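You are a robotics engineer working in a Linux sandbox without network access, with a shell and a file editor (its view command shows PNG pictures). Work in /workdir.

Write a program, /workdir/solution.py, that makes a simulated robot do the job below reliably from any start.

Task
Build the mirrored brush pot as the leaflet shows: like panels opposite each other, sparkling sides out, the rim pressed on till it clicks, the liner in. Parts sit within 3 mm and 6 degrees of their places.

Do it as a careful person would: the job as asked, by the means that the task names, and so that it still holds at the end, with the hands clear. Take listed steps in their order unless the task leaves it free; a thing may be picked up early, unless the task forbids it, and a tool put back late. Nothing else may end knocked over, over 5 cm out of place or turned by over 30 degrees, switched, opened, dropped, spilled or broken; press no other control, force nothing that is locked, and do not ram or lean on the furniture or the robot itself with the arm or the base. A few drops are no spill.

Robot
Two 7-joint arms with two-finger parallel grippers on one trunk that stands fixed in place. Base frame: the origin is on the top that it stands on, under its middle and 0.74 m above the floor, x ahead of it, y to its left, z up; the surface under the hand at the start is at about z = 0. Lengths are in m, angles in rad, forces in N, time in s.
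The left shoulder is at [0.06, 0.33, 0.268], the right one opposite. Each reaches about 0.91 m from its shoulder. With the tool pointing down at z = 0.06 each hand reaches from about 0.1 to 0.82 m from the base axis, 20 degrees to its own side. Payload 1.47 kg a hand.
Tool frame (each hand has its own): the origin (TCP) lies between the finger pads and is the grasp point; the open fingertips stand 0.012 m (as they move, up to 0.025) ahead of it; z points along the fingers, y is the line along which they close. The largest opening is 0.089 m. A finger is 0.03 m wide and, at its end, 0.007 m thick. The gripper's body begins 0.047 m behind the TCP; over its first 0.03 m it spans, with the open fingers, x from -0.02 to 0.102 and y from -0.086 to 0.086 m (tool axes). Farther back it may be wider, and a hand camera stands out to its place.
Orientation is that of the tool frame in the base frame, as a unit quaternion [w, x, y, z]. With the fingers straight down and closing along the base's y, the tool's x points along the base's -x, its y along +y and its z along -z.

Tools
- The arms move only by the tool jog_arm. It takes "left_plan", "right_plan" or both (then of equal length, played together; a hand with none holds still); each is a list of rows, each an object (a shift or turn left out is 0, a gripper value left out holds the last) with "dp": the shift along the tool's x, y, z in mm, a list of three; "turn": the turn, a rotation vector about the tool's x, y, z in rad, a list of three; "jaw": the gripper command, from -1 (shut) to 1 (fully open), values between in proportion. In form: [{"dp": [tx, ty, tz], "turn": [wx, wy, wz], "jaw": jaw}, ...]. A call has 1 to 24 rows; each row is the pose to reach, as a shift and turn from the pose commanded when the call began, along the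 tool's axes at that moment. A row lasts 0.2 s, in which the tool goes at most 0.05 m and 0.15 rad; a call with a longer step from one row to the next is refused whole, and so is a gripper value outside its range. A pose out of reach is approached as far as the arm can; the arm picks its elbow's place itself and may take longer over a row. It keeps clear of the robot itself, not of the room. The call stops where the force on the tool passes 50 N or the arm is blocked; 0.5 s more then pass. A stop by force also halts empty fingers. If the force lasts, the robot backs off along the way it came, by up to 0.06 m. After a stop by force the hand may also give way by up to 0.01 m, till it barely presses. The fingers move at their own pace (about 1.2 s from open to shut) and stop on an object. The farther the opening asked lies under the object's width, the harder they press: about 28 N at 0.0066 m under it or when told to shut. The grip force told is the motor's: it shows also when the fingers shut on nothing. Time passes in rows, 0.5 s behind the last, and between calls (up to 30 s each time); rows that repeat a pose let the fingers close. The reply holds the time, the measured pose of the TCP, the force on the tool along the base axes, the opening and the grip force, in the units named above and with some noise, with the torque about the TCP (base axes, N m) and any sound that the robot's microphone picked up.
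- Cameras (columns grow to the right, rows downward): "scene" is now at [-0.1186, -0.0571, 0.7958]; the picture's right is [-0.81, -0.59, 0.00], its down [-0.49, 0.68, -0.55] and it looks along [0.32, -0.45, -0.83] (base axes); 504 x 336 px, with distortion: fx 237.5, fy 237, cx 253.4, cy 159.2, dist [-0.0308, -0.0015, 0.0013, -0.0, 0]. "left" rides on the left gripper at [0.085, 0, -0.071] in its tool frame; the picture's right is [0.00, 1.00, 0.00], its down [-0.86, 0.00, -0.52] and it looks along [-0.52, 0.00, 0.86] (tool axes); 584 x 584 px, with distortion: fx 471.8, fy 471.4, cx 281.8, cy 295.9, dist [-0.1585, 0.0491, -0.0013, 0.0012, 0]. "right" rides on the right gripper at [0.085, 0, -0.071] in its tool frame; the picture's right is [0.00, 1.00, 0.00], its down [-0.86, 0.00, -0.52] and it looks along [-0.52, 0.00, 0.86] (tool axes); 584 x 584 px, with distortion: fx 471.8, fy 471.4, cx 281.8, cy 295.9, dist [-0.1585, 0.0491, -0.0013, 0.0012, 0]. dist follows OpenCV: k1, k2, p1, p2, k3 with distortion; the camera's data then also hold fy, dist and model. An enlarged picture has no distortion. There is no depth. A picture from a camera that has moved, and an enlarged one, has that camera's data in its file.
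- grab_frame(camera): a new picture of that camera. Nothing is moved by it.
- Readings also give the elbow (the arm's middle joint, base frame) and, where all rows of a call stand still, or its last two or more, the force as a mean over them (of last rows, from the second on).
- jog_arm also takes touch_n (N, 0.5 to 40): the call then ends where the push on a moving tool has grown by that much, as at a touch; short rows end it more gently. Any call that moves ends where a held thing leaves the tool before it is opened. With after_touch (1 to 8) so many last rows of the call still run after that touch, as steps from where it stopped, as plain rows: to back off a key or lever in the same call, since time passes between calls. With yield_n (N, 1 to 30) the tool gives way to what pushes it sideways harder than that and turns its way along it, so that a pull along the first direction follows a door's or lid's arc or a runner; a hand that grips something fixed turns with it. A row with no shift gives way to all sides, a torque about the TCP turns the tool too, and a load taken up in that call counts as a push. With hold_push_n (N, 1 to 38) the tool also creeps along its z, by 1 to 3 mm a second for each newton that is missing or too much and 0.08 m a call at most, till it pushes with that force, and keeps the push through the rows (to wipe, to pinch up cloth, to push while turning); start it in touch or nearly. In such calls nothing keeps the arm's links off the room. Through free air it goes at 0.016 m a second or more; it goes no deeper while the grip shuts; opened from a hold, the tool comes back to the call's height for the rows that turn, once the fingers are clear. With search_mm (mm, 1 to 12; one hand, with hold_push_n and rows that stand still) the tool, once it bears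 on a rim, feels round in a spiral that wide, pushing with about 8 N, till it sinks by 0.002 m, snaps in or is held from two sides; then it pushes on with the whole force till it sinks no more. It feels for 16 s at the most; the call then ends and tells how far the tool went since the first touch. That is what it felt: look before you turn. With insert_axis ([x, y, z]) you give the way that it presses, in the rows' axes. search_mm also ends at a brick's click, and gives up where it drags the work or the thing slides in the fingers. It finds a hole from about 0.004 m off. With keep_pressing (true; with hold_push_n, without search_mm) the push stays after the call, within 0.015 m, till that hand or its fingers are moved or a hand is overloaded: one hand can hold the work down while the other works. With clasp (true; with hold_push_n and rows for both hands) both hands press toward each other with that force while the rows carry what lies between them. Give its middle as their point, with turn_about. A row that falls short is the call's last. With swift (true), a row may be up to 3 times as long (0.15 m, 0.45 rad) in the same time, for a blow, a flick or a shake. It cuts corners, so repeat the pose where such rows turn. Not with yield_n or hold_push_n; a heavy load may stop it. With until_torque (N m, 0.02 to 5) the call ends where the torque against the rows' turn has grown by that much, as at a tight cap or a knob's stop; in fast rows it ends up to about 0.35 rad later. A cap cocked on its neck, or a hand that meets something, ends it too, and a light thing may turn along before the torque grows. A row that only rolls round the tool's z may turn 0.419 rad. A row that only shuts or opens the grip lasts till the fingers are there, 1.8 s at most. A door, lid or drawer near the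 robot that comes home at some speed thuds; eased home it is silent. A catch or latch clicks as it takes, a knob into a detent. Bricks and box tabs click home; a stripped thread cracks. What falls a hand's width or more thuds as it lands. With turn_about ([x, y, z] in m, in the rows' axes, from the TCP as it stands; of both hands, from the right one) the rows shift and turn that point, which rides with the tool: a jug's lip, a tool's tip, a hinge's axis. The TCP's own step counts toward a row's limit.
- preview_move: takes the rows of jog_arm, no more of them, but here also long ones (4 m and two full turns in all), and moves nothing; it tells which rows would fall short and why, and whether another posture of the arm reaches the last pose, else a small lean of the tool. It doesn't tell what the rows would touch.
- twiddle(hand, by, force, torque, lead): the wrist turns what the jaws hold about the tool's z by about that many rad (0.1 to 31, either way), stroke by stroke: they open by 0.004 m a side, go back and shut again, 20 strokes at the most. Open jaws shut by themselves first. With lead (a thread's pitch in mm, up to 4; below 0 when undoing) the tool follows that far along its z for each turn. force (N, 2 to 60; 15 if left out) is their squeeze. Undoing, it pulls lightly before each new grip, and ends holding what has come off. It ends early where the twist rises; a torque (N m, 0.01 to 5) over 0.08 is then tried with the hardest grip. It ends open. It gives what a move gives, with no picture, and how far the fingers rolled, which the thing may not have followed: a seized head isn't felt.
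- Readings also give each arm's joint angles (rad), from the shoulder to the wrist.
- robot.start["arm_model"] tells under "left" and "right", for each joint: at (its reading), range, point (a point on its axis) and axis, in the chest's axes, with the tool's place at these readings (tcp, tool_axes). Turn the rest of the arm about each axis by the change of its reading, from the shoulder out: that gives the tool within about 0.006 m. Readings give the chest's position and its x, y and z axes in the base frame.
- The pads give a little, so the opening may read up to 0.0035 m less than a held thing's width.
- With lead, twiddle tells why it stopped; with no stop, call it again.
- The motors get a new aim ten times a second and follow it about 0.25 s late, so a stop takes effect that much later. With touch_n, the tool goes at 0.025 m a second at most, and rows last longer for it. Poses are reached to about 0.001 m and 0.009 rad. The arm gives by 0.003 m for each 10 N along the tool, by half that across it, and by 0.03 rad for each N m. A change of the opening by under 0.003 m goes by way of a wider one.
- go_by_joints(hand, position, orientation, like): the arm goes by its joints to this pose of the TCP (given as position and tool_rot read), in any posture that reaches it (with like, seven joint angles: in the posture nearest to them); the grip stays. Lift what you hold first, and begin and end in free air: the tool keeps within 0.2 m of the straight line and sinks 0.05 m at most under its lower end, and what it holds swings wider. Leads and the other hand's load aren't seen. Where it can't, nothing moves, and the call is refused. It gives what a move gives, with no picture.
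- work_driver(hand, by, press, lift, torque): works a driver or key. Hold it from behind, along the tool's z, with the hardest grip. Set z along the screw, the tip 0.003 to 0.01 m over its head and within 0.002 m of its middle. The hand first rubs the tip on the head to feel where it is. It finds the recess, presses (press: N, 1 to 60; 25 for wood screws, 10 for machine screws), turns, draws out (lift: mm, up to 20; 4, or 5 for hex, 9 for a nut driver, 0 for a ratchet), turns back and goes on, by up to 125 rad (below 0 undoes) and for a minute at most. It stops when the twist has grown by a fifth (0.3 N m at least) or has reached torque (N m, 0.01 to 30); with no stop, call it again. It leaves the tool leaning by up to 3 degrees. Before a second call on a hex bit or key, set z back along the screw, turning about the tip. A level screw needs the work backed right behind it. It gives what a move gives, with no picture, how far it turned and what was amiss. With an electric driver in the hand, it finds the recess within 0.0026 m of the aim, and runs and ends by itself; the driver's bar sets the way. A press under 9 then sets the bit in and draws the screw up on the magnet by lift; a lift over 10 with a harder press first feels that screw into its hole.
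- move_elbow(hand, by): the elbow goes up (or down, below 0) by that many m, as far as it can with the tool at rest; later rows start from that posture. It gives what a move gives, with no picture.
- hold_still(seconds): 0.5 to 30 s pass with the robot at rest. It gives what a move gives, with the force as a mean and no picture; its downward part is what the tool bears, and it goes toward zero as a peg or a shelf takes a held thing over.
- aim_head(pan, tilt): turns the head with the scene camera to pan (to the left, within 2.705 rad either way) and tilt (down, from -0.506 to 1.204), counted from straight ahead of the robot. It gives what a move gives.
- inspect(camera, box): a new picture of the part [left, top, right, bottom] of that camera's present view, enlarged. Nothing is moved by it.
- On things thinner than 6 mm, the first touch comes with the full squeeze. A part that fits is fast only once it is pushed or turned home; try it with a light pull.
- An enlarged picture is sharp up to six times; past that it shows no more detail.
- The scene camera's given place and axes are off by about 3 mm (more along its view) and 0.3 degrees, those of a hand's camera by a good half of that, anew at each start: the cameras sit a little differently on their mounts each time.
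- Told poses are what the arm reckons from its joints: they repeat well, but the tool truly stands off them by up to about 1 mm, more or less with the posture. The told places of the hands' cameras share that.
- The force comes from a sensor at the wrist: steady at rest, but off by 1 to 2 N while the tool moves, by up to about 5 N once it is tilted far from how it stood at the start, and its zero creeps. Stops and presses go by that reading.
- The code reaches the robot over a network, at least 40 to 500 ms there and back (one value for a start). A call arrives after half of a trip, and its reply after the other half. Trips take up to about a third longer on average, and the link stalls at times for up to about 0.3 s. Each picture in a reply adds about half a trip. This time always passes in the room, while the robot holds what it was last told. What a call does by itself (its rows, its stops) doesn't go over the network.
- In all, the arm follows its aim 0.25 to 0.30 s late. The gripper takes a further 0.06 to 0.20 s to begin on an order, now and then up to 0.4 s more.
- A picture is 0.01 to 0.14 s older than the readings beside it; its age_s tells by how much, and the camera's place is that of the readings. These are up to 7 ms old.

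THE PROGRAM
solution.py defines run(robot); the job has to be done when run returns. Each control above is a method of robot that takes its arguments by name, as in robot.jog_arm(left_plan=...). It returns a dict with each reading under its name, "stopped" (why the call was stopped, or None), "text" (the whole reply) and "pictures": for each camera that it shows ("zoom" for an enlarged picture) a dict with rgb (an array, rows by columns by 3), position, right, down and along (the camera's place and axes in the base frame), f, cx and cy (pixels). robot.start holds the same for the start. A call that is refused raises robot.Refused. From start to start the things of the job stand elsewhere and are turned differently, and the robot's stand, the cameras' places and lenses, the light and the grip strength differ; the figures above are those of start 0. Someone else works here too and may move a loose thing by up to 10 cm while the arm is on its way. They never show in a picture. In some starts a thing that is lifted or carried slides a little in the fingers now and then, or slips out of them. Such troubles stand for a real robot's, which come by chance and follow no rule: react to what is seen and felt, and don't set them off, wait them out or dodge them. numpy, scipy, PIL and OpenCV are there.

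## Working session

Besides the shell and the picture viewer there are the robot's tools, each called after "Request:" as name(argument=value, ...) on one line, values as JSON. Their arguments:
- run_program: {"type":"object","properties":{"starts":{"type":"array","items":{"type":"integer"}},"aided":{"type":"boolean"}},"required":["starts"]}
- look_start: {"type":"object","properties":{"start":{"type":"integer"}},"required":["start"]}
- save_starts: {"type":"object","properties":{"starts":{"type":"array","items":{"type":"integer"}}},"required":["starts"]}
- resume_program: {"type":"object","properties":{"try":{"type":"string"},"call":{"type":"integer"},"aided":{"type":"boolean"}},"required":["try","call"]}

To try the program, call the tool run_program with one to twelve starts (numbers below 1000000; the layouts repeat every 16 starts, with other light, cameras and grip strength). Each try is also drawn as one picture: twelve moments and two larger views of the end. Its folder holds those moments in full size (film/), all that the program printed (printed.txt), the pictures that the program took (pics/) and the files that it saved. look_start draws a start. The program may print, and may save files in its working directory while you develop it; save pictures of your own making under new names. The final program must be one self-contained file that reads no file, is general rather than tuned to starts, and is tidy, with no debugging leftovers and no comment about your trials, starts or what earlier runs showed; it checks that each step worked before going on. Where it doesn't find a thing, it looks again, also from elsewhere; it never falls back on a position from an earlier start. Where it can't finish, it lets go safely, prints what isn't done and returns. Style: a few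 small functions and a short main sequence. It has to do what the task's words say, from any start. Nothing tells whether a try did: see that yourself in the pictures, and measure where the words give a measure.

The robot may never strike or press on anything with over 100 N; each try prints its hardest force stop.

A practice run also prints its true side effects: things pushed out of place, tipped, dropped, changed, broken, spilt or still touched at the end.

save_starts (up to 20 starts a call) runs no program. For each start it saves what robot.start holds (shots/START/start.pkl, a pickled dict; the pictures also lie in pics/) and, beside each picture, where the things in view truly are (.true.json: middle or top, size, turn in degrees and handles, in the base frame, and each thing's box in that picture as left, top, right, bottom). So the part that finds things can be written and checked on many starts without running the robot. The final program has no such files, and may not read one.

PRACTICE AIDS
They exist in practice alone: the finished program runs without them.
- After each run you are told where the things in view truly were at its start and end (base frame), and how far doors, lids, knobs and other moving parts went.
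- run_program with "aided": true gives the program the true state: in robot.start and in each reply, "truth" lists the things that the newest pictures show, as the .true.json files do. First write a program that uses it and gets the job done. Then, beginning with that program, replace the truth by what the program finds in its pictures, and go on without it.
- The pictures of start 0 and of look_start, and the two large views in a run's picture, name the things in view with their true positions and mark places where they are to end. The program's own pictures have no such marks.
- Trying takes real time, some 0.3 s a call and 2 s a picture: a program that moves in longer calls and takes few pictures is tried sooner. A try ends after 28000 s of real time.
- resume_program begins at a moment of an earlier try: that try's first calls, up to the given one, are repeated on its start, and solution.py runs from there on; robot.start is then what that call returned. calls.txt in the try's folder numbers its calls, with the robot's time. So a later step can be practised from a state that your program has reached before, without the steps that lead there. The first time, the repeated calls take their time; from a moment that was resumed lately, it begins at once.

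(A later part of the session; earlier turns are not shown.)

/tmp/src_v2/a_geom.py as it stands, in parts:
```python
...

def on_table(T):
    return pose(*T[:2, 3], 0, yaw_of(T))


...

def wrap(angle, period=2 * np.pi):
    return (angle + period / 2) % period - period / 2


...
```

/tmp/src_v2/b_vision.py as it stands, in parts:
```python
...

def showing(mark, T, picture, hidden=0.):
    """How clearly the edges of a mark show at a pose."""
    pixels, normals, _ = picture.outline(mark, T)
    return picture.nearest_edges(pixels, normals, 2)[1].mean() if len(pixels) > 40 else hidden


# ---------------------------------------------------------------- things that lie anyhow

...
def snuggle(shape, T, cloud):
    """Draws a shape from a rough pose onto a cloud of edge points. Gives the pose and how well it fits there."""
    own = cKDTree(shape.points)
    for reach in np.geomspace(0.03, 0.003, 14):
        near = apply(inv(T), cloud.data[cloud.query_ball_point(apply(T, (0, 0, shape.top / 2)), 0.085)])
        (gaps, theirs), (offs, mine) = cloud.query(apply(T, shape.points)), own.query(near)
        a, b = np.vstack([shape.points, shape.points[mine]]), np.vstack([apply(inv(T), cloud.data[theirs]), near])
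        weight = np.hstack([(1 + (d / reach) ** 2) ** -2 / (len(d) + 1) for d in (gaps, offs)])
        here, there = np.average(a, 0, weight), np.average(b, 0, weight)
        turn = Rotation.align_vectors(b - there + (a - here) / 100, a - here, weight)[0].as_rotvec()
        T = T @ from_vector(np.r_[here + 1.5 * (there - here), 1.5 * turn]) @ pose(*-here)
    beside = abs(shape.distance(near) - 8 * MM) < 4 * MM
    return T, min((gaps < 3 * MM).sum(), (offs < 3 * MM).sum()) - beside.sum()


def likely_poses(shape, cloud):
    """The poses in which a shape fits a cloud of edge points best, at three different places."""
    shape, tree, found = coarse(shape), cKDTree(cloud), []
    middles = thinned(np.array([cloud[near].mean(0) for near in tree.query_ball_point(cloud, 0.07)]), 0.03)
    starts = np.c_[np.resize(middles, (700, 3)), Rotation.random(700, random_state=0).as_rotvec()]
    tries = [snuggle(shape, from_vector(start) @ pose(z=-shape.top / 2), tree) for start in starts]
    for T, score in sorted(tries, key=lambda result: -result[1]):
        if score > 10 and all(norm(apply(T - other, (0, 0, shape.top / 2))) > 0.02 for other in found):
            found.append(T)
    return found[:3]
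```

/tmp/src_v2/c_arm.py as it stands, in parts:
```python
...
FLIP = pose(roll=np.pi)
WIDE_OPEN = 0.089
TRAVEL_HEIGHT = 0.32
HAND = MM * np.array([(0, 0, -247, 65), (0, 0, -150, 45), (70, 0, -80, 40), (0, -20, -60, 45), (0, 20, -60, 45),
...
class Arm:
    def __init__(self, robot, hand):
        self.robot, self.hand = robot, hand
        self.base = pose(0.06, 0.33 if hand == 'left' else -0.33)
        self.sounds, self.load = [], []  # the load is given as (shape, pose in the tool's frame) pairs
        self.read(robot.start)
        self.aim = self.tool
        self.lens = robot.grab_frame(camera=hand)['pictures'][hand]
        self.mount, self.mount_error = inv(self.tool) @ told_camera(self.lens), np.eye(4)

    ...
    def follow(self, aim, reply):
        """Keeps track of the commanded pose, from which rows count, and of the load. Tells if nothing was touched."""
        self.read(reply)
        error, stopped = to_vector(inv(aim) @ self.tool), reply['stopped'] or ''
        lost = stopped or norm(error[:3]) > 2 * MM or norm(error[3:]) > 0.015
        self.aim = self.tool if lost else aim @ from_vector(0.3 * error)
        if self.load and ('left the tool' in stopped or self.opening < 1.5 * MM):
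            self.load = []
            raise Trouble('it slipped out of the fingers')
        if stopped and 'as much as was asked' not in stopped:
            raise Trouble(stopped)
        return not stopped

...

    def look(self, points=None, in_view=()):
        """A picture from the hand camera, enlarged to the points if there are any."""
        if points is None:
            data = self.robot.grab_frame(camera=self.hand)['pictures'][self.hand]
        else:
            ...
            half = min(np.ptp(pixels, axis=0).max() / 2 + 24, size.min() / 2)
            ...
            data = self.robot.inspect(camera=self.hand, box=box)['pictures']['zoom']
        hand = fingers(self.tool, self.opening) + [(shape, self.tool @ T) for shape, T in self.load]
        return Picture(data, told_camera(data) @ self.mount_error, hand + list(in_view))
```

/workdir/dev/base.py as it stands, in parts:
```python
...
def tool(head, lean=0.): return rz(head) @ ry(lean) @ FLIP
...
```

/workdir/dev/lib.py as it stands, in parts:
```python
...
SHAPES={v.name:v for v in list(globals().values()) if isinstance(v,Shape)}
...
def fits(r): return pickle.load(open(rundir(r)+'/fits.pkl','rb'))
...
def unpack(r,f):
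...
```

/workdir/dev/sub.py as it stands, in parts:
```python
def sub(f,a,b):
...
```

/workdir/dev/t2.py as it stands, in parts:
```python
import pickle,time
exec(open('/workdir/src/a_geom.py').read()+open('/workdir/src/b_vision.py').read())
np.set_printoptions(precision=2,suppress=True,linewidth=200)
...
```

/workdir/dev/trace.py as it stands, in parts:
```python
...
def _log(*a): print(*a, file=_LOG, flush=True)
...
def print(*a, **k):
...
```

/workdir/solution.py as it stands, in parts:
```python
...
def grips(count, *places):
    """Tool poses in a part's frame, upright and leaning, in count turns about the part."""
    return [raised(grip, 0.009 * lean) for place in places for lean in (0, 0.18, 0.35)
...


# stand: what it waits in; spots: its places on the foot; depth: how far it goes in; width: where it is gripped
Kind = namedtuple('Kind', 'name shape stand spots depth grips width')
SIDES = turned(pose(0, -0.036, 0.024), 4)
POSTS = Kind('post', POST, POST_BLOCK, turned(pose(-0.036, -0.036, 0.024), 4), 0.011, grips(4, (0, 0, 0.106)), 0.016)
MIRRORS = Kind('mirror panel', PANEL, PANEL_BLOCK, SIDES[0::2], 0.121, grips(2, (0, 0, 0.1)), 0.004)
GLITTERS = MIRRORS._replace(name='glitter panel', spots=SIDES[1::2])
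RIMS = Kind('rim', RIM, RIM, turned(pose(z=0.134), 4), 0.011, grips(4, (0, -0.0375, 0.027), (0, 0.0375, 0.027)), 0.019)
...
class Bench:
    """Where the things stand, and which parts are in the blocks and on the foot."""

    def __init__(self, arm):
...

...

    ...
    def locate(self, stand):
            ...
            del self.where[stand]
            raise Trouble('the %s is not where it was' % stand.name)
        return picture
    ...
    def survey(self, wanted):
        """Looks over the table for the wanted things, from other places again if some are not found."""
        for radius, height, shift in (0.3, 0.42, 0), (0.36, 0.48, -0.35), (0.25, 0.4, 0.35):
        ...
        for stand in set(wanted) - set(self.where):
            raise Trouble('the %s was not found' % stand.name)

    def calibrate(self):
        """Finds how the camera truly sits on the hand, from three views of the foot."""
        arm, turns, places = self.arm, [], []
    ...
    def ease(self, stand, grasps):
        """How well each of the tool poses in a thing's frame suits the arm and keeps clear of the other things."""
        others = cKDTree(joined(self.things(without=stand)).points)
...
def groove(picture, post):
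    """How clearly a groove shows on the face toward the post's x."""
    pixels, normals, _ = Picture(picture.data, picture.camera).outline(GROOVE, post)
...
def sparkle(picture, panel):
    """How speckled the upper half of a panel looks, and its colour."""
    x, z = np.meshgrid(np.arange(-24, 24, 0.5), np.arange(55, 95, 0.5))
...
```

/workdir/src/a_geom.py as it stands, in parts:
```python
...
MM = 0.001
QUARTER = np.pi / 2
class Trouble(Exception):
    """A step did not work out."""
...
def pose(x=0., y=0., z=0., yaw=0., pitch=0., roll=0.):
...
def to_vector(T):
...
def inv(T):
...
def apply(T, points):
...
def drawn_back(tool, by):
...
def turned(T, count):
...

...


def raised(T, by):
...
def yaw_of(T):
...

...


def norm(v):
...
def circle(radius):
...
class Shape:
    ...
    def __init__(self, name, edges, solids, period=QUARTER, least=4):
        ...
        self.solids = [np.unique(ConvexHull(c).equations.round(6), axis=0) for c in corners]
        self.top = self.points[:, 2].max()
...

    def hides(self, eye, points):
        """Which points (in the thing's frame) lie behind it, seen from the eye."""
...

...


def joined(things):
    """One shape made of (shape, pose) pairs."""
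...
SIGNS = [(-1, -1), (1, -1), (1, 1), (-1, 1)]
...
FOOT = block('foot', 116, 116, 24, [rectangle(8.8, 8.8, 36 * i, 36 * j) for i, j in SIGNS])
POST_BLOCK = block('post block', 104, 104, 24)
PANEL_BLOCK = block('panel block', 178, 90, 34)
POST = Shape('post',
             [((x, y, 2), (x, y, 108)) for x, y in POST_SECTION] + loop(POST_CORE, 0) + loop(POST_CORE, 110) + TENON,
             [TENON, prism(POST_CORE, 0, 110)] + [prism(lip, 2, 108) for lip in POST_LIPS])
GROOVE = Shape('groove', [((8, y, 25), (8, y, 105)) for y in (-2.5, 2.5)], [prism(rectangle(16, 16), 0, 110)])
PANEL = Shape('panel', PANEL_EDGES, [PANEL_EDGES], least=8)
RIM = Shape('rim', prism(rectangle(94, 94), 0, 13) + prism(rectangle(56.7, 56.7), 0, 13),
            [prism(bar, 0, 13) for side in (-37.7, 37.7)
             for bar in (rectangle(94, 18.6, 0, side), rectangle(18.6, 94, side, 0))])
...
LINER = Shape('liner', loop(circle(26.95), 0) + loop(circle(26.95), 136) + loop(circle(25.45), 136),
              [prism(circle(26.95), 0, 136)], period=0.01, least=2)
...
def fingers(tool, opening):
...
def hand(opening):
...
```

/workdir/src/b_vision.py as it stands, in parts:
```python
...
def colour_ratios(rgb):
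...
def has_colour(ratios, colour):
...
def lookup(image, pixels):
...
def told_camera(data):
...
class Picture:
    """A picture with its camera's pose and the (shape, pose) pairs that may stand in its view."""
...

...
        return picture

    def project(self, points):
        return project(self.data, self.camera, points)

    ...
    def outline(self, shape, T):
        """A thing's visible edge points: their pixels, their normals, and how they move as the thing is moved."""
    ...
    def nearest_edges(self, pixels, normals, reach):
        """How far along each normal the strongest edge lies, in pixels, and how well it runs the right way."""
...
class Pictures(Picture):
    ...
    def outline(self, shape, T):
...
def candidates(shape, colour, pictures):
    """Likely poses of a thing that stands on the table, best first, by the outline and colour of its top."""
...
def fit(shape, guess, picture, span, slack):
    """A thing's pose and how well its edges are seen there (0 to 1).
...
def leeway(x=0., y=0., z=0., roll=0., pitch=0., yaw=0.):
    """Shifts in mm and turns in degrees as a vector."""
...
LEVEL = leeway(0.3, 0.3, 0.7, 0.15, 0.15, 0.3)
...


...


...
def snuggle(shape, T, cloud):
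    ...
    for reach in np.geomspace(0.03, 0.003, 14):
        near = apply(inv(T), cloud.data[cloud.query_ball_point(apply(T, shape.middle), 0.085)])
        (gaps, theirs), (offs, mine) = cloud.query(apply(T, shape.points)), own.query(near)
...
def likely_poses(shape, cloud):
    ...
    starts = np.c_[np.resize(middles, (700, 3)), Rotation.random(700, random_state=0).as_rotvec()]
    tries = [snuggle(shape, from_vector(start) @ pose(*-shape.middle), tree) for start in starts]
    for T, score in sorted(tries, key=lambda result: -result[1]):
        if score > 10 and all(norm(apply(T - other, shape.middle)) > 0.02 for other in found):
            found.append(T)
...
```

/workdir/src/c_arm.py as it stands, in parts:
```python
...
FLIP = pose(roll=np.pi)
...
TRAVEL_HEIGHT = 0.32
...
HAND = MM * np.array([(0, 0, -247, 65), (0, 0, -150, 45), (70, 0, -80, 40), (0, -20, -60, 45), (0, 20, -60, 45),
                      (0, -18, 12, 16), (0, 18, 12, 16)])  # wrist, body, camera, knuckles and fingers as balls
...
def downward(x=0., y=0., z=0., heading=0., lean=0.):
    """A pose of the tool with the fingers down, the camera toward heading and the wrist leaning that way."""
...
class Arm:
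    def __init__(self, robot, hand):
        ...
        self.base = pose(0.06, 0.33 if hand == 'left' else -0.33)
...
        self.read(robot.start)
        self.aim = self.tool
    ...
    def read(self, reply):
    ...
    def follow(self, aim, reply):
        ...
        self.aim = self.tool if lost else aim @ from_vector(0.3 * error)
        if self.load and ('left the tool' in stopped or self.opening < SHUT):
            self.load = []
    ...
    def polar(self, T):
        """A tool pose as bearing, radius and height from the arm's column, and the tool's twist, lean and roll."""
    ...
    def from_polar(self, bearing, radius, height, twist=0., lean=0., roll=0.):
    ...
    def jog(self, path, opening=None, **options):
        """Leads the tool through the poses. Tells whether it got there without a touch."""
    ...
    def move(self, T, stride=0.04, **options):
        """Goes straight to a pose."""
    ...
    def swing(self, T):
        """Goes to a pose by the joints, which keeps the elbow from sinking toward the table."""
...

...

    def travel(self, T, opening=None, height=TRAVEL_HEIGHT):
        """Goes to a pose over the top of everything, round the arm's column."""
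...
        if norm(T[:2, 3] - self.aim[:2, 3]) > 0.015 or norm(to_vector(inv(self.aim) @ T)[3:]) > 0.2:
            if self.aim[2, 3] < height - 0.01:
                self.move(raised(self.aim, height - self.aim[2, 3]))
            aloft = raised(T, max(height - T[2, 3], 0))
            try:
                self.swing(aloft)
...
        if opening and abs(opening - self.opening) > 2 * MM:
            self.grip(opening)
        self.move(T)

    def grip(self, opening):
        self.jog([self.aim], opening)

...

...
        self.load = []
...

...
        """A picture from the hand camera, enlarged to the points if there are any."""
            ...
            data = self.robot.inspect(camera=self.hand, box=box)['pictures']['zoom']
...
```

View /tmp/v.png

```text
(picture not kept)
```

```bash
cd /workdir && cp -r src /tmp/src_v2 && cat > /tmp/p.py <<'EOF'
exec(open('/workdir/dev/sub.py').read())
A='src/a_geom.py'; B='src/b_vision.py'; C='src/c_arm.py'
sub(A,'''def on_table(T):
    return pose(*T[:2, 3], 0, yaw_of(T))
''','''def settled(T):
    """The pose set flat on the table, if it nearly is."""
    return pose(*T[:2, 3], 0, yaw_of(T)) if T[2, 3] < 6 * MM and T[2, 2] > 0.998 else T
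''')
sub(A,'''        self.top = self.points[:, 2].max()

''','''        self.top = self.points[:, 2].max()
        self.middle = np.array([0, 0, self.points[:, 2].min() + self.top]) / 2

''')
sub(A,'''def wrap(angle, period=2 * np.pi):
    return (angle + period / 2) % period - period / 2
''','''def wrap(angle):
    return (angle + np.pi) % (2 * np.pi) - np.pi
''')
sub(B,'apply(T, (0, 0, shape.top / 2)), 0.085','apply(T, shape.middle), 0.085')
sub(B,'pose(z=-shape.top / 2)','pose(*-shape.middle)')
sub(B,'apply(T - other, (0, 0, shape.top / 2))','apply(T - other, shape.middle)')
sub(B,'''

def showing(mark, T, picture, hidden=0.):
    """How clearly the edges of a mark show at a pose."""
    pixels, normals, _ = picture.outline(mark, T)
    return picture.nearest_edges(pixels, normals, 2)[1].mean() if len(pixels) > 40 else hidden
''','''ROUGH = leeway(3, 3, 3, 4, 4, 10)


def best_fit(shape, guesses, picture, span, slack):
    return max((fit(shape, guess, picture, span, slack) for guess in guesses), key=lambda result: result[1])
''')
sub(B,'''    def project(self, points):
''','''    def behind(self, things):
        """The same picture, with more things that may stand in its view."""
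        picture = copy(self)
        picture.in_view = self.in_view + things
        return picture

    def project(self, points):
''')
sub(C,'''        self.sounds, self.load = [], []  # the load is given as (shape, pose in the tool's frame) pairs
''','''        self.other, self.sounds = None, []
        self.load = []  # what it holds, as (shape, pose in the tool's frame)
''')
s=open(C).read(); i=s.index('    def travel('); j=s.index('    def look(')
s=s[:i]+'''    def stretched(self, T):
        """The pose moved out to where the arm is not folded tight."""
        bearing, radius, *rest = self.polar(T)
        return self.from_polar(bearing, np.clip(radius, 0.28, 0.45), *rest)

    def travel(self, T, opening=None, height=TRAVEL_HEIGHT):
        """Goes to a pose over the top of everything, round the arm's column."""
        height = HIGH_TRAVEL if self.other.load else height
        if norm(T[:2, 3] - self.aim[:2, 3]) > 0.015 or norm(to_vector(inv(self.aim) @ T)[3:]) > 0.2:
            if self.aim[2, 3] < height - 0.01:
                self.move(raised(self.aim, height - self.aim[2, 3]))
            aloft = raised(T, max(height - T[2, 3], 0))
            try:
                self.swing(aloft)
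            except self.robot.Refused:
                self.move(self.stretched(self.aim))
                self.swing(self.stretched(aloft))
                self.move(aloft)
        if opening and abs(opening - self.opening) > 2 * MM:
            self.grip(opening)
        self.move(T)

    def grip(self, opening):
        self.jog([self.aim], opening)

    def close_on(self, grasp, width, play=2.5 * MM):
        """Feels its way to a grasp along the fingers, and shuts them on something of that width."""
        self.move(drawn_back(grasp, 0.055))
        self.move(grasp, touch_n=5)
        if norm(self.tool[:3, 3] - grasp[:3, 3]) > 1.2 * play:
            raise Trouble('the fingers met something on their way')
        self.grip(0)
        if abs(self.opening - width) > play or self.opening < SHUT:
            raise Trouble('the fingers missed the part')

    def let_go(self, retreat=0.07):
        self.load = []
        self.grip(min(self.opening + 0.015, WIDE_OPEN))
        self.move(drawn_back(self.aim, retreat), 0.015)

'''+s[j:]
open(C,'w').write(s)
sub(C,'TRAVEL_HEIGHT = 0.32\n','TRAVEL_HEIGHT = 0.32\nHIGH_TRAVEL = 0.47  # clears what the other hand holds\n')
sub(C,'WIDE_OPEN = 0.089\n','WIDE_OPEN, SHUT = 0.089, 0.0015\n')
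sub(C,'self.opening < 1.5 * MM','self.opening < SHUT')
sub(C,'def look(self, points=None, in_view=()):','def look(self, points=None):')
sub(C,'''        hand = fingers(self.tool, self.opening) + [(shape, self.tool @ T) for shape, T in self.load]
        return Picture(data, told_camera(data) @ self.mount_error, hand + list(in_view))''','''        return Picture(data, told_camera(data) @ self.mount_error, fingers(self.tool, self.opening))''')
sub(A,'''def joined(things):''','''def placed(T, things):
    return [(shape, T @ inner) for shape, inner in things]


def joined(things):''')
EOF
python3 /tmp/p.py
cat > src/d_bench.py <<'EOF'


# ---------------------------------------------------------------- the parts

def grips(count, *places):
    """Tool poses in a part's frame, upright and leaning, in count turns about the part."""
    return [raised(grip, 0.009 * lean) for place in places for lean in (0, 0.18, 0.35)
            for grip in turned(downward(*place, lean=lean), count)]


# stand: what it waits in; spots: its places on the foot; depth: how far it goes in; width: where it is gripped
Kind = namedtuple('Kind', 'name shape stand spots depth grips width')
SIDES = turned(pose(0, -0.036, 0.024), 4)
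POSTS = Kind('post', POST, POST_BLOCK, turned(pose(-0.036, -0.036, 0.024), 4), 0.011, grips(4, (0, 0, 0.106)), 0.016)
MIRRORS = Kind('mirror panel', PANEL, PANEL_BLOCK, SIDES[0::2], 0.121, grips(2, (0, 0, 0.1)), 0.004)
GLITTERS = MIRRORS._replace(name='glitter panel', spots=SIDES[1::2])
RIMS = Kind('rim', RIM, RIM, turned(pose(z=0.134), 4), 0.011, grips(4, (0, -0.0375, 0.027), (0, 0.0375, 0.027)), 0.019)
LINERS = Kind('liner', LINER, LINER, turned(pose(z=0.024), 4), 0.124, grips(12, (0, 0, 0.136)), 0.054)
UNSORTED = {POST_BLOCK: [(copy(POSTS), pose(0.029 * i, 0.029 * j, 0.024)) for i, j in SIGNS],
            PANEL_BLOCK: [(copy(MIRRORS), pose(0.047 * i, 0.026 * j, 0.01)) for i, j in SIGNS],
            POST: [(copy(POSTS), pose())], PANEL: [(copy(MIRRORS), pose())]}  # a lone part is its own stand
STANDS = {FOOT: 'stone', PANEL_BLOCK: 'wood', POST_BLOCK: 'wood', RIM: 'gold', LINER: 'teal'}
SEEN = 0.4


def groove(picture, post):
    """How clearly a groove shows on the face toward the post's x."""
    pixels, normals, _ = picture.outline(GROOVE, post)
    return picture.nearest_edges(pixels, normals, 3)[1].mean() if len(pixels) > 40 else 0.


def sparkle(picture, panel):
    """How speckled the upper half of a panel looks, and its colour."""
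    x, z = np.meshgrid(np.arange(-24, 24, 0.5), np.arange(55, 95, 0.5))
    patch = lookup(picture.rgb, picture.project(apply(panel, np.stack([x, 0 * x, z], -1) * MM)))
    light = np.log(patch.mean(2) + 8)
    grain = cv2.GaussianBlur(light, (0, 0), 1.2) - cv2.GaussianBlur(light, (0, 0), 4)
    return np.median(np.abs(grain)), np.median(colour_ratios(patch), (0, 1))


def post_at(place, views):
    """The post that stands at a place, if any, with its grooves toward x and y."""
    ways = [place @ turn for turn in turned(pose(), 4)]
    faces = np.array([max(groove(picture, stand @ way) for picture, stand in views) for way in ways])
    pairs = faces + np.roll(faces, -1)
    _log('grooves', faces * 100)
    return [(POSTS, ways[pairs.argmax()])] if pairs.max() > 0.7 else []


def panel_at(place, views, grey):
    """The panel that stands at a place, if any, with its dull side toward y."""
    grains, tints = zip(*[sparkle(picture, stand @ place) for picture, stand in views])
    front = np.argmax(grains)
    kind = GLITTERS if has_colour(tints[front] - grey, 'gold') else MIRRORS
    _log('sparkle', np.array(grains) * 1000, (tints[front] - grey) * 100)
    return [(kind, place @ pose(yaw=np.pi * front))] if max(grains) > max(0.015, 1.5 * min(grains)) else []


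# ---------------------------------------------------------------- finding things

class Bench:
    """Where the things stand, and which parts are in the blocks and on the foot."""

    def __init__(self, robot):
        self.arm, self.helper = Arm(robot, 'right'), Arm(robot, 'left')
        self.arm.other, self.helper.other = self.helper, self.arm
        self.where, self.grey = {}, None
        self.parts = {FOOT: [], RIM: [(RIMS, pose())], LINER: [(LINERS, pose())], **UNSORTED}

    def contents(self, stand):
        return [(kind.shape, T) for kind, T in self.parts[stand] if kind.shape is not stand]

    def things(self, without=None):
        stands = [placed(T, [(stand, pose())] + self.contents(stand))
                  for stand, T in self.where.items() if stand is not without]
        return sum(stands, [(hand(round(self.helper.opening, 3)), self.helper.tool)])

    def take_out(self, stand, place):
        if self.contents(stand):
            self.parts[stand] = [(kind, T) for kind, T in self.parts[stand] if T is not place]
        else:
            del self.where[stand]

    def view(self, frames, distance):
        """Brings the camera to look at a frame's origin down its z: the first frame that suits the arm."""
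        cameras = turned(downward(z=distance), 12) @ inv(self.arm.mount)
        tools = [max(T @ cameras, key=self.arm.ease) for T in frames]
        self.arm.travel(max(tools, key=lambda T: min(self.arm.ease(T), 0.015)), WIDE_OPEN)

    def view_aslant(self, point, heading):
        frames = [pose(*point, heading + aside, slant) for slant in (0.5, 0.35) for aside in (0, 0.3, -0.3)]
        self.view(frames, 0.35 - point[2] / 4)

    def look_round(self, point, distance, slant, span):
        """Five pictures of what lies within span of a point: from above, and from a little to each side."""
        self.view([pose(*point)], distance)
        above, pictures = pose(*-point) @ self.arm.aim, []
        for pitch, roll in (0, 0), (slant, 0), (0, slant), (-slant, 0), (0, -slant):
            self.arm.move(pose(*point, 0, pitch, roll) @ above)
            pictures.append(self.arm.look(point + span * np.c_[circle(1), np.zeros(48)]).behind(self.things()))
        return pictures

    def locate(self, stand, tilt=0):
        """Measures a thing anew from where the hand is, and gives the picture. It may have tilted by some degrees."""
        whole, guess = joined([(stand, pose())] + self.contents(stand)), self.where.pop(stand)
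        picture = self.arm.look(apply(guess, whole.points))
        view = picture.behind(self.things() + placed(self.arm.tool, self.arm.load))
        ways = [(whole, view)] * (stand is FOOT) + [(stand, view.behind(placed(guess, self.contents(stand))))]
        for shape, seen in ways:
            T, score = fit(shape, guess, seen, leeway(12, 12, 5, yaw=7), LEVEL + leeway(roll=tilt, pitch=tilt))
            if score > (SEEN if stand in STANDS else SEEN / 2):
                self.where[stand] = T
                return picture
        raise Trouble('the %s is not where it was' % stand.name)

    def confirm(self, stand, guess):
        if all(norm(guess[:3, 3] - T[:3, 3]) > 0.07 for T in self.where.values()):
            self.view([raised(guess, stand.top)], 0.42 - stand.top)
            for turn in turned(pose(), 4)[:4 if stand is FOOT and self.parts[FOOT] else 1]:
                self.where[stand] = guess @ turn
                with suppress(Trouble):
                    return self.locate(stand)

    def survey(self, wanted):
        """Looks over the table for the wanted things, from other places again if some are not found."""
        for radius, height, shift in (0.3, 0.42, 0), (0.36, 0.48, -0.35), (0.25, 0.42, 0.35):
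            if all(stand in self.where for stand in wanted):
                return
            pictures = []
            for bearing in np.radians([-80, -35, 10, 55]):
                self.arm.travel(self.arm.from_polar(bearing + shift, radius, height, 0, -0.45), WIDE_OPEN)
                pictures.append(self.arm.look())
            self.grey = np.median([colour_ratios(picture.rgb) for picture in pictures], (0, 1, 2))
            for stand in (stand for stand in wanted if stand not in self.where):
                self.parts[stand] = UNSORTED.get(stand, self.parts[stand])
                for score, guess in candidates(stand, STANDS[stand], pictures):
                    if score > 0.6 and stand not in self.where:
                        self.confirm(stand, guess)

    def find(self, stand):
        self.survey([stand])
        if stand not in self.where:
            raise Trouble('the %s was not found' % stand.name)
        return self.where[stand]

    def calibrate(self):
        """Finds how the camera truly sits on the hand, from three views of the foot."""
        arm, turns, places = self.arm, [], []
        bearing, radius = arm.polar(self.find(FOOT) @ FLIP)[:2]
        for twist in 1.7, 0, -1.7:
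            arm.travel(arm.from_polar(bearing, max(radius, 0.17), 0.22, twist), height=0.22)
            turns.append(np.c_[-self.locate(FOOT).camera[:3, :3], np.eye(3)[:, :2]])
            places.append(self.where[FOOT][:3, 3])
        arm.mount_error = pose(*np.linalg.lstsq(np.vstack(turns), np.hstack(places), rcond=None)[0][:3])

    def take_stock(self, stand):
        """Looks from two opposite sides which posts or panels a stand holds, and which way they face."""
        self.parts[stand], views, posts = UNSORTED[stand], [], stand in (POST, POST_BLOCK)
        heading, bearing = yaw_of(self.where[stand]) - QUARTER, self.arm.polar(self.where[stand] @ FLIP)[0]
        if posts:
            heading = min(heading + np.array([-0.5, 0.5]) * QUARTER, key=lambda angle: abs(np.cos(angle - bearing)))
        for side in heading, heading + np.pi:
            self.view_aslant(apply(self.where[stand], (0, 0, 0.075)), side)
            views.append((self.locate(stand, 0 if stand in STANDS else 3), self.where[stand]))
        self.parts[stand] = [part for _, place in UNSORTED[stand]
                             for part in (post_at(place, views) if posts else panel_at(place, views, self.grey))]

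    def ease(self, stand, grasps):
        """How well each of the tool poses in a thing's frame suits the arm and keeps clear of the other things."""
        others = cKDTree(joined(self.things(without=stand)).points)
        tools = [self.where[stand] @ grasp for grasp in grasps]
        gaps = [(others.query(apply(T, HAND[:, :3]))[0] - HAND[:, 3]).min() for T in tools]
        return [self.arm.ease(T) + min(gap - 0.015, 0) for T, gap in zip(tools, gaps)]
EOF
grep -h 'TRUTH moved' runs/0{17,18,19,22}*/log.txt | grep -v 'foot' | cut -c1-140 | head -20; grep 'TRUTH moved' runs/0{17,18,19,22}*/log.txt | grep foot | cut -c6-160 | head
```

```text
   ## TRUTH moved teal pot liner [0.113, -0.635, 0.068] -17.0 -> [0.092, -0.638, 0.068] -19.0 0
   ## TRUTH moved square pot rim [0.173, -0.038, 0.009] 83.0 -> [0.201, -0.071, 0.009] 88.0 0
   ## TRUTH moved square pot rim [0.414, -0.121, 0.009] 129.0 -> [0.362, -0.415, 0.009] -153.0 179
017_start34/log.txt:   ## TRUTH moved stone pot foot [0.197, -0.33, 0.012] -94.0 -> [0.243, -0.326, 0.03] -93.0 13
017_start37/log.txt:   ## TRUTH moved stone pot foot [0.191, -0.39, 0.012] -9.0 -> [0.234, -0.401, 0.028] -7.0 12
017_start43/log.txt:   ## TRUTH moved stone pot foot [0.187, -0.389, 0.012] 86.0 -> [0.232, -0.398, 0.03] 86.0 13
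017_start46/log.txt:   ## TRUTH moved stone pot foot [0.187, -0.403, 0.012] 80.0 -> [0.228, -0.416, 0.029] 80.0 13
018_start34/log.txt:   ## TRUTH moved stone pot foot [0.197, -0.33, 0.012] -94.0 -> [0.236, -0.328, 0.012] -100.0 0
018_start37/log.txt:   ## TRUTH moved stone pot foot [0.191, -0.39, 0.012] -9.0 -> [0.226, -0.401, 0.012] -2.0 0
018_start43/log.txt:   ## TRUTH moved stone pot foot [0.187, -0.389, 0.012] 86.0 -> [0.225, -0.396, 0.012] 93.0 0
019_start48/log.txt:   ## TRUTH moved stone pot foot [0.213, -0.393, 0.012] 106.0 -> [0.23, -0.391, 0.012] 111.0 0
019_start53/log.txt:   ## TRUTH moved stone pot foot [0.191, -0.39, 0.012] -9.0 -> [0.227, -0.4, 0.012] -2.0 0
019_start55/log.txt:   ## TRUTH moved stone pot foot [0.222, -0.344, 0.012] 115.0 -> [0.241, -0.339, 0.012] 121.0 0
```

```bash
cd /workdir && cat > dev/t14.py <<'EOF'
exec(''.join(open('/workdir/src/'+f).read() for f in ('a_geom.py','b_vision.py','c_arm.py','d_bench.py')))
s=open('/workdir/dev/lib.py').read().split('\n'); exec('\n'.join(s[:2]+s[3:]))
for r in '022_57','022_58','022_50':
    for k,f in enumerate(fits(r)):
        if f['shape'][0][0]!='foot' or len(f['shape'])<2 or 'confirm' in f['who']: continue
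        sh,p=unpack(r,f); cont=[(SHAPES[n],M) for n,M in f['shape'][1:]]
        T,s=fit(FOOT,f['guess'],p.behind(placed(f['guess'],cont)),f['span'],f['slack'])
        o=''
        if 'check' in f['who']:
          F=f['T'] if f['score']>s-.15 else T
          for S,M in cont:
            if S is POST:
                U,u=fit(POST,F@M,p.behind(placed(F,[c for c in cont if c[1] is not M])),leeway(roll=6,pitch=6),LEVEL)
                o+=' %.2f:%.1f'%(u,np.degrees(abs((inv(F@M)@U)[:2,2]).max()))
        print(r,k,f['who'][7:12],len(cont),'%.2f %.2f'%(f['score'],s),((T-f['T'])[:3,3]*1000).round(1),o)
EOF
python3 dev/t14.py
```

```text
022_57 17 check 1 0.87 0.81 [ 0.2 -0.1  0.1]  0.91:0.1
022_57 19 take_ 1 0.86 0.81 [ 0.2 -0.1  0.1] 
022_57 20 take_ 1 0.74 0.80 [-0.3  0.1 -0.1] 
022_57 27 inser 1 0.76 0.78 [-0.  0.  0.] 
022_57 28 check 2 0.84 0.83 [-0.  -0.   0.2]  0.86:0.1 0.88:0.2
022_57 36 inser 2 0.80 0.64 [ 0.2  0.2 -0.2] 
022_57 37 check 3 0.81 0.66 [ 0.3  0.3 -0.1]  0.79:0.0 0.90:0.0 0.83:0.1
022_57 45 inser 3 0.79 0.76 [-0.2  0.7 -1.1] 
022_57 46 check 4 0.79 0.77 [-0.5  0.9 -1.6]  0.74:0.0 0.80:0.0 0.87:0.1 0.80:0.2
022_57 56 inser 4 0.78 0.59 [ 0.3  0.2 -0.3] 
022_57 57 check 5 0.76 0.63 [ 0.1  0.1 -0.4]  0.87:0.1 0.86:0.1 0.82:0.2 0.83:0.1
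022_57 65 inser 5 0.70 0.56 [0.7 0.1 0.3] 
022_57 66 check 6 0.73 0.70 [ 0.1  0.  -0.6]  0.81:0.1 0.78:0.1 0.88:0.0 0.86:0.1
022_57 74 inser 6 0.77 0.79 [-0.2  0.3 -2.6] 
022_57 75 check 7 0.34 0.81 [-0.1 -0.4  0.7]  0.60:5.9 0.75:4.4 0.78:5.7 0.71:4.9
022_58 17 check 1 0.82 0.82 [ 0.1 -0.  -0.2]  0.85:0.4
022_58 25 inser 1 0.74 0.83 [ 0.1  0.3 -0.3] 
022_58 26 check 2 0.76 0.80 [ 0.3  0.4 -0.8]  0.84:0.1 0.81:0.0
022_58 34 inser 2 0.84 0.79 [ 0.1 -0.2 -0.4] 
022_58 35 check 3 0.87 0.77 [-0.2 -0.2 -0.9]  0.90:0.1 0.85:0.3 0.85:0.1
022_58 43 inser 3 0.73 0.71 [-0.3  0.6 -0.7] 
022_58 44 check 4 0.82 0.73 [-0.3  0.2 -0.7]  0.90:0.1 0.70:0.3 0.81:0.1 0.90:0.1
022_58 54 inser 4 0.84 0.73 [ 0.2  0.3 -0.2] 
022_58 55 check 5 0.84 0.73 [ 0.2  0.3 -0.3]  0.91:0.1 0.90:0.0 0.90:0.1 0.89:0.1
022_58 63 inser 5 0.81 0.87 [-0.   0.1  0.2] 
022_58 64 check 6 0.72 0.92 [-0.   0.1  0. ]  0.83:0.1 0.71:0.3 0.75:0.1 0.83:0.1
022_58 72 inser 6 0.72 0.83 [ 0.3 -0.1  0.4] 
022_58 73 check 7 0.72 0.84 [ 0.2  0.  -0.2]  0.82:0.1 0.80:0.1 0.83:0.1 0.74:0.1
022_58 81 inser 7 0.71 0.92 [ 0.2  0.1 -1. ] 
022_58 82 check 8 0.66 0.85 [-0.1  0.1 -0.4]  0.84:0.1 0.72:0.2 0.78:0.1 0.83:0.3
022_58 90 inser 8 0.69 0.65 [-7.4 -8.6 -0.8] 
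022_58 96 inser 8 0.71 0.35 [-8.7 -3.2 -0.6] 
022_58 97 check 9 0.75 0.55 [-0.8  0.5  0.3]  0.00:0.0 0.91:0.5 0.90:1.7 0.84:0.8
022_58 105 inser 9 0.82 0.84 [-0.2 -0.4 -1.3] 
022_58 106 take_ 10 0.73 0.61 [-0.1  0.1 -0.9] 
022_58 107 take_ 10 0.70 0.94 [ 0.1 -0.2 -1.2] 
022_58 108 check 10 0.71 0.94 [ 0.1 -0.2 -1.2]  0.00:0.0 0.84:0.3 0.00:0.0 0.87:0.4
022_50 17 check 1 0.85 0.87 [-0.  -0.  -0.1]  0.85:0.0
022_50 19 take_ 1 0.87 0.86 [-0.  -0.  -0.2] 
022_50 20 take_ 1 0.79 0.88 [-0.3  0.1 -0.4] 
022_50 27 inser 1 0.86 0.88 [ 0. -0. -0.] 
022_50 28 check 2 0.86 0.86 [ 0.1 -0.1  0. ]  0.84:0.1 0.89:0.1
022_50 36 inser 2 0.85 0.85 [ 0.   0.3 -0. ] 
022_50 37 check 3 0.86 0.86 [-0.   0.3 -0. ]  0.91:0.1 0.92:0.4 0.82:0.1
022_50 45 inser 3 0.76 0.89 [ 0.2 -0.3  0.1] 
022_50 46 check 4 0.79 0.83 [ 0.2 -0.1  0. ]  0.77:0.1 0.83:0.3 0.83:0.0 0.92:0.2
022_50 56 inser 4 0.54 0.70 [ 0.5 -0.1 -0.8] 
022_50 57 check 5 0.64 0.72 [0.3 0.1 0.2]  0.87:0.1 0.73:0.1 0.70:0.1 0.79:0.1
022_50 65 inser 5 0.79 0.92 [ 0.1 -0.1  0.1] 
022_50 66 check 6 0.72 0.85 [ 0.2  0.  -0.4]  0.87:0.1 0.78:0.2 0.76:0.1 0.81:0.1
022_50 74 inser 6 0.74 0.65 [0.3 0.1 0.1] 
022_50 75 check 7 0.71 0.76 [ 0.2  0.1 -0.5]  0.66:0.0 0.81:0.1 0.80:0.0 0.84:0.1
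022_50 83 inser 7 0.74 0.86 [-0.   0.1 -0.9] 
022_50 84 check 8 0.68 0.77 [ 0.  -0.3  0. ]  0.78:0.0 0.79:0.1 0.70:0.2 0.77:0.4
022_50 92 inser 8 0.77 0.87 [-0.1  0.1 -1.3] 
022_50 93 check 9 0.80 0.88 [-0.1  0.1 -1.2]  0.95:0.4 0.80:1.4 0.00:0.0 0.78:2.3
022_50 101 inser 9 0.78 0.93 [ 0.2  0.1 -1. ] 
022_50 102 take_ 10 0.68 0.70 [ 0.2  0.  -1.1] 
022_50 103 take_ 10 0.73 0.91 [ 0.   0.  -0.9] 
022_50 104 check 10 0.73 0.91 [ 0.   0.  -0.8]  0.84:0.3 0.75:0.4 0.00:0.0 0.00:0.0
```

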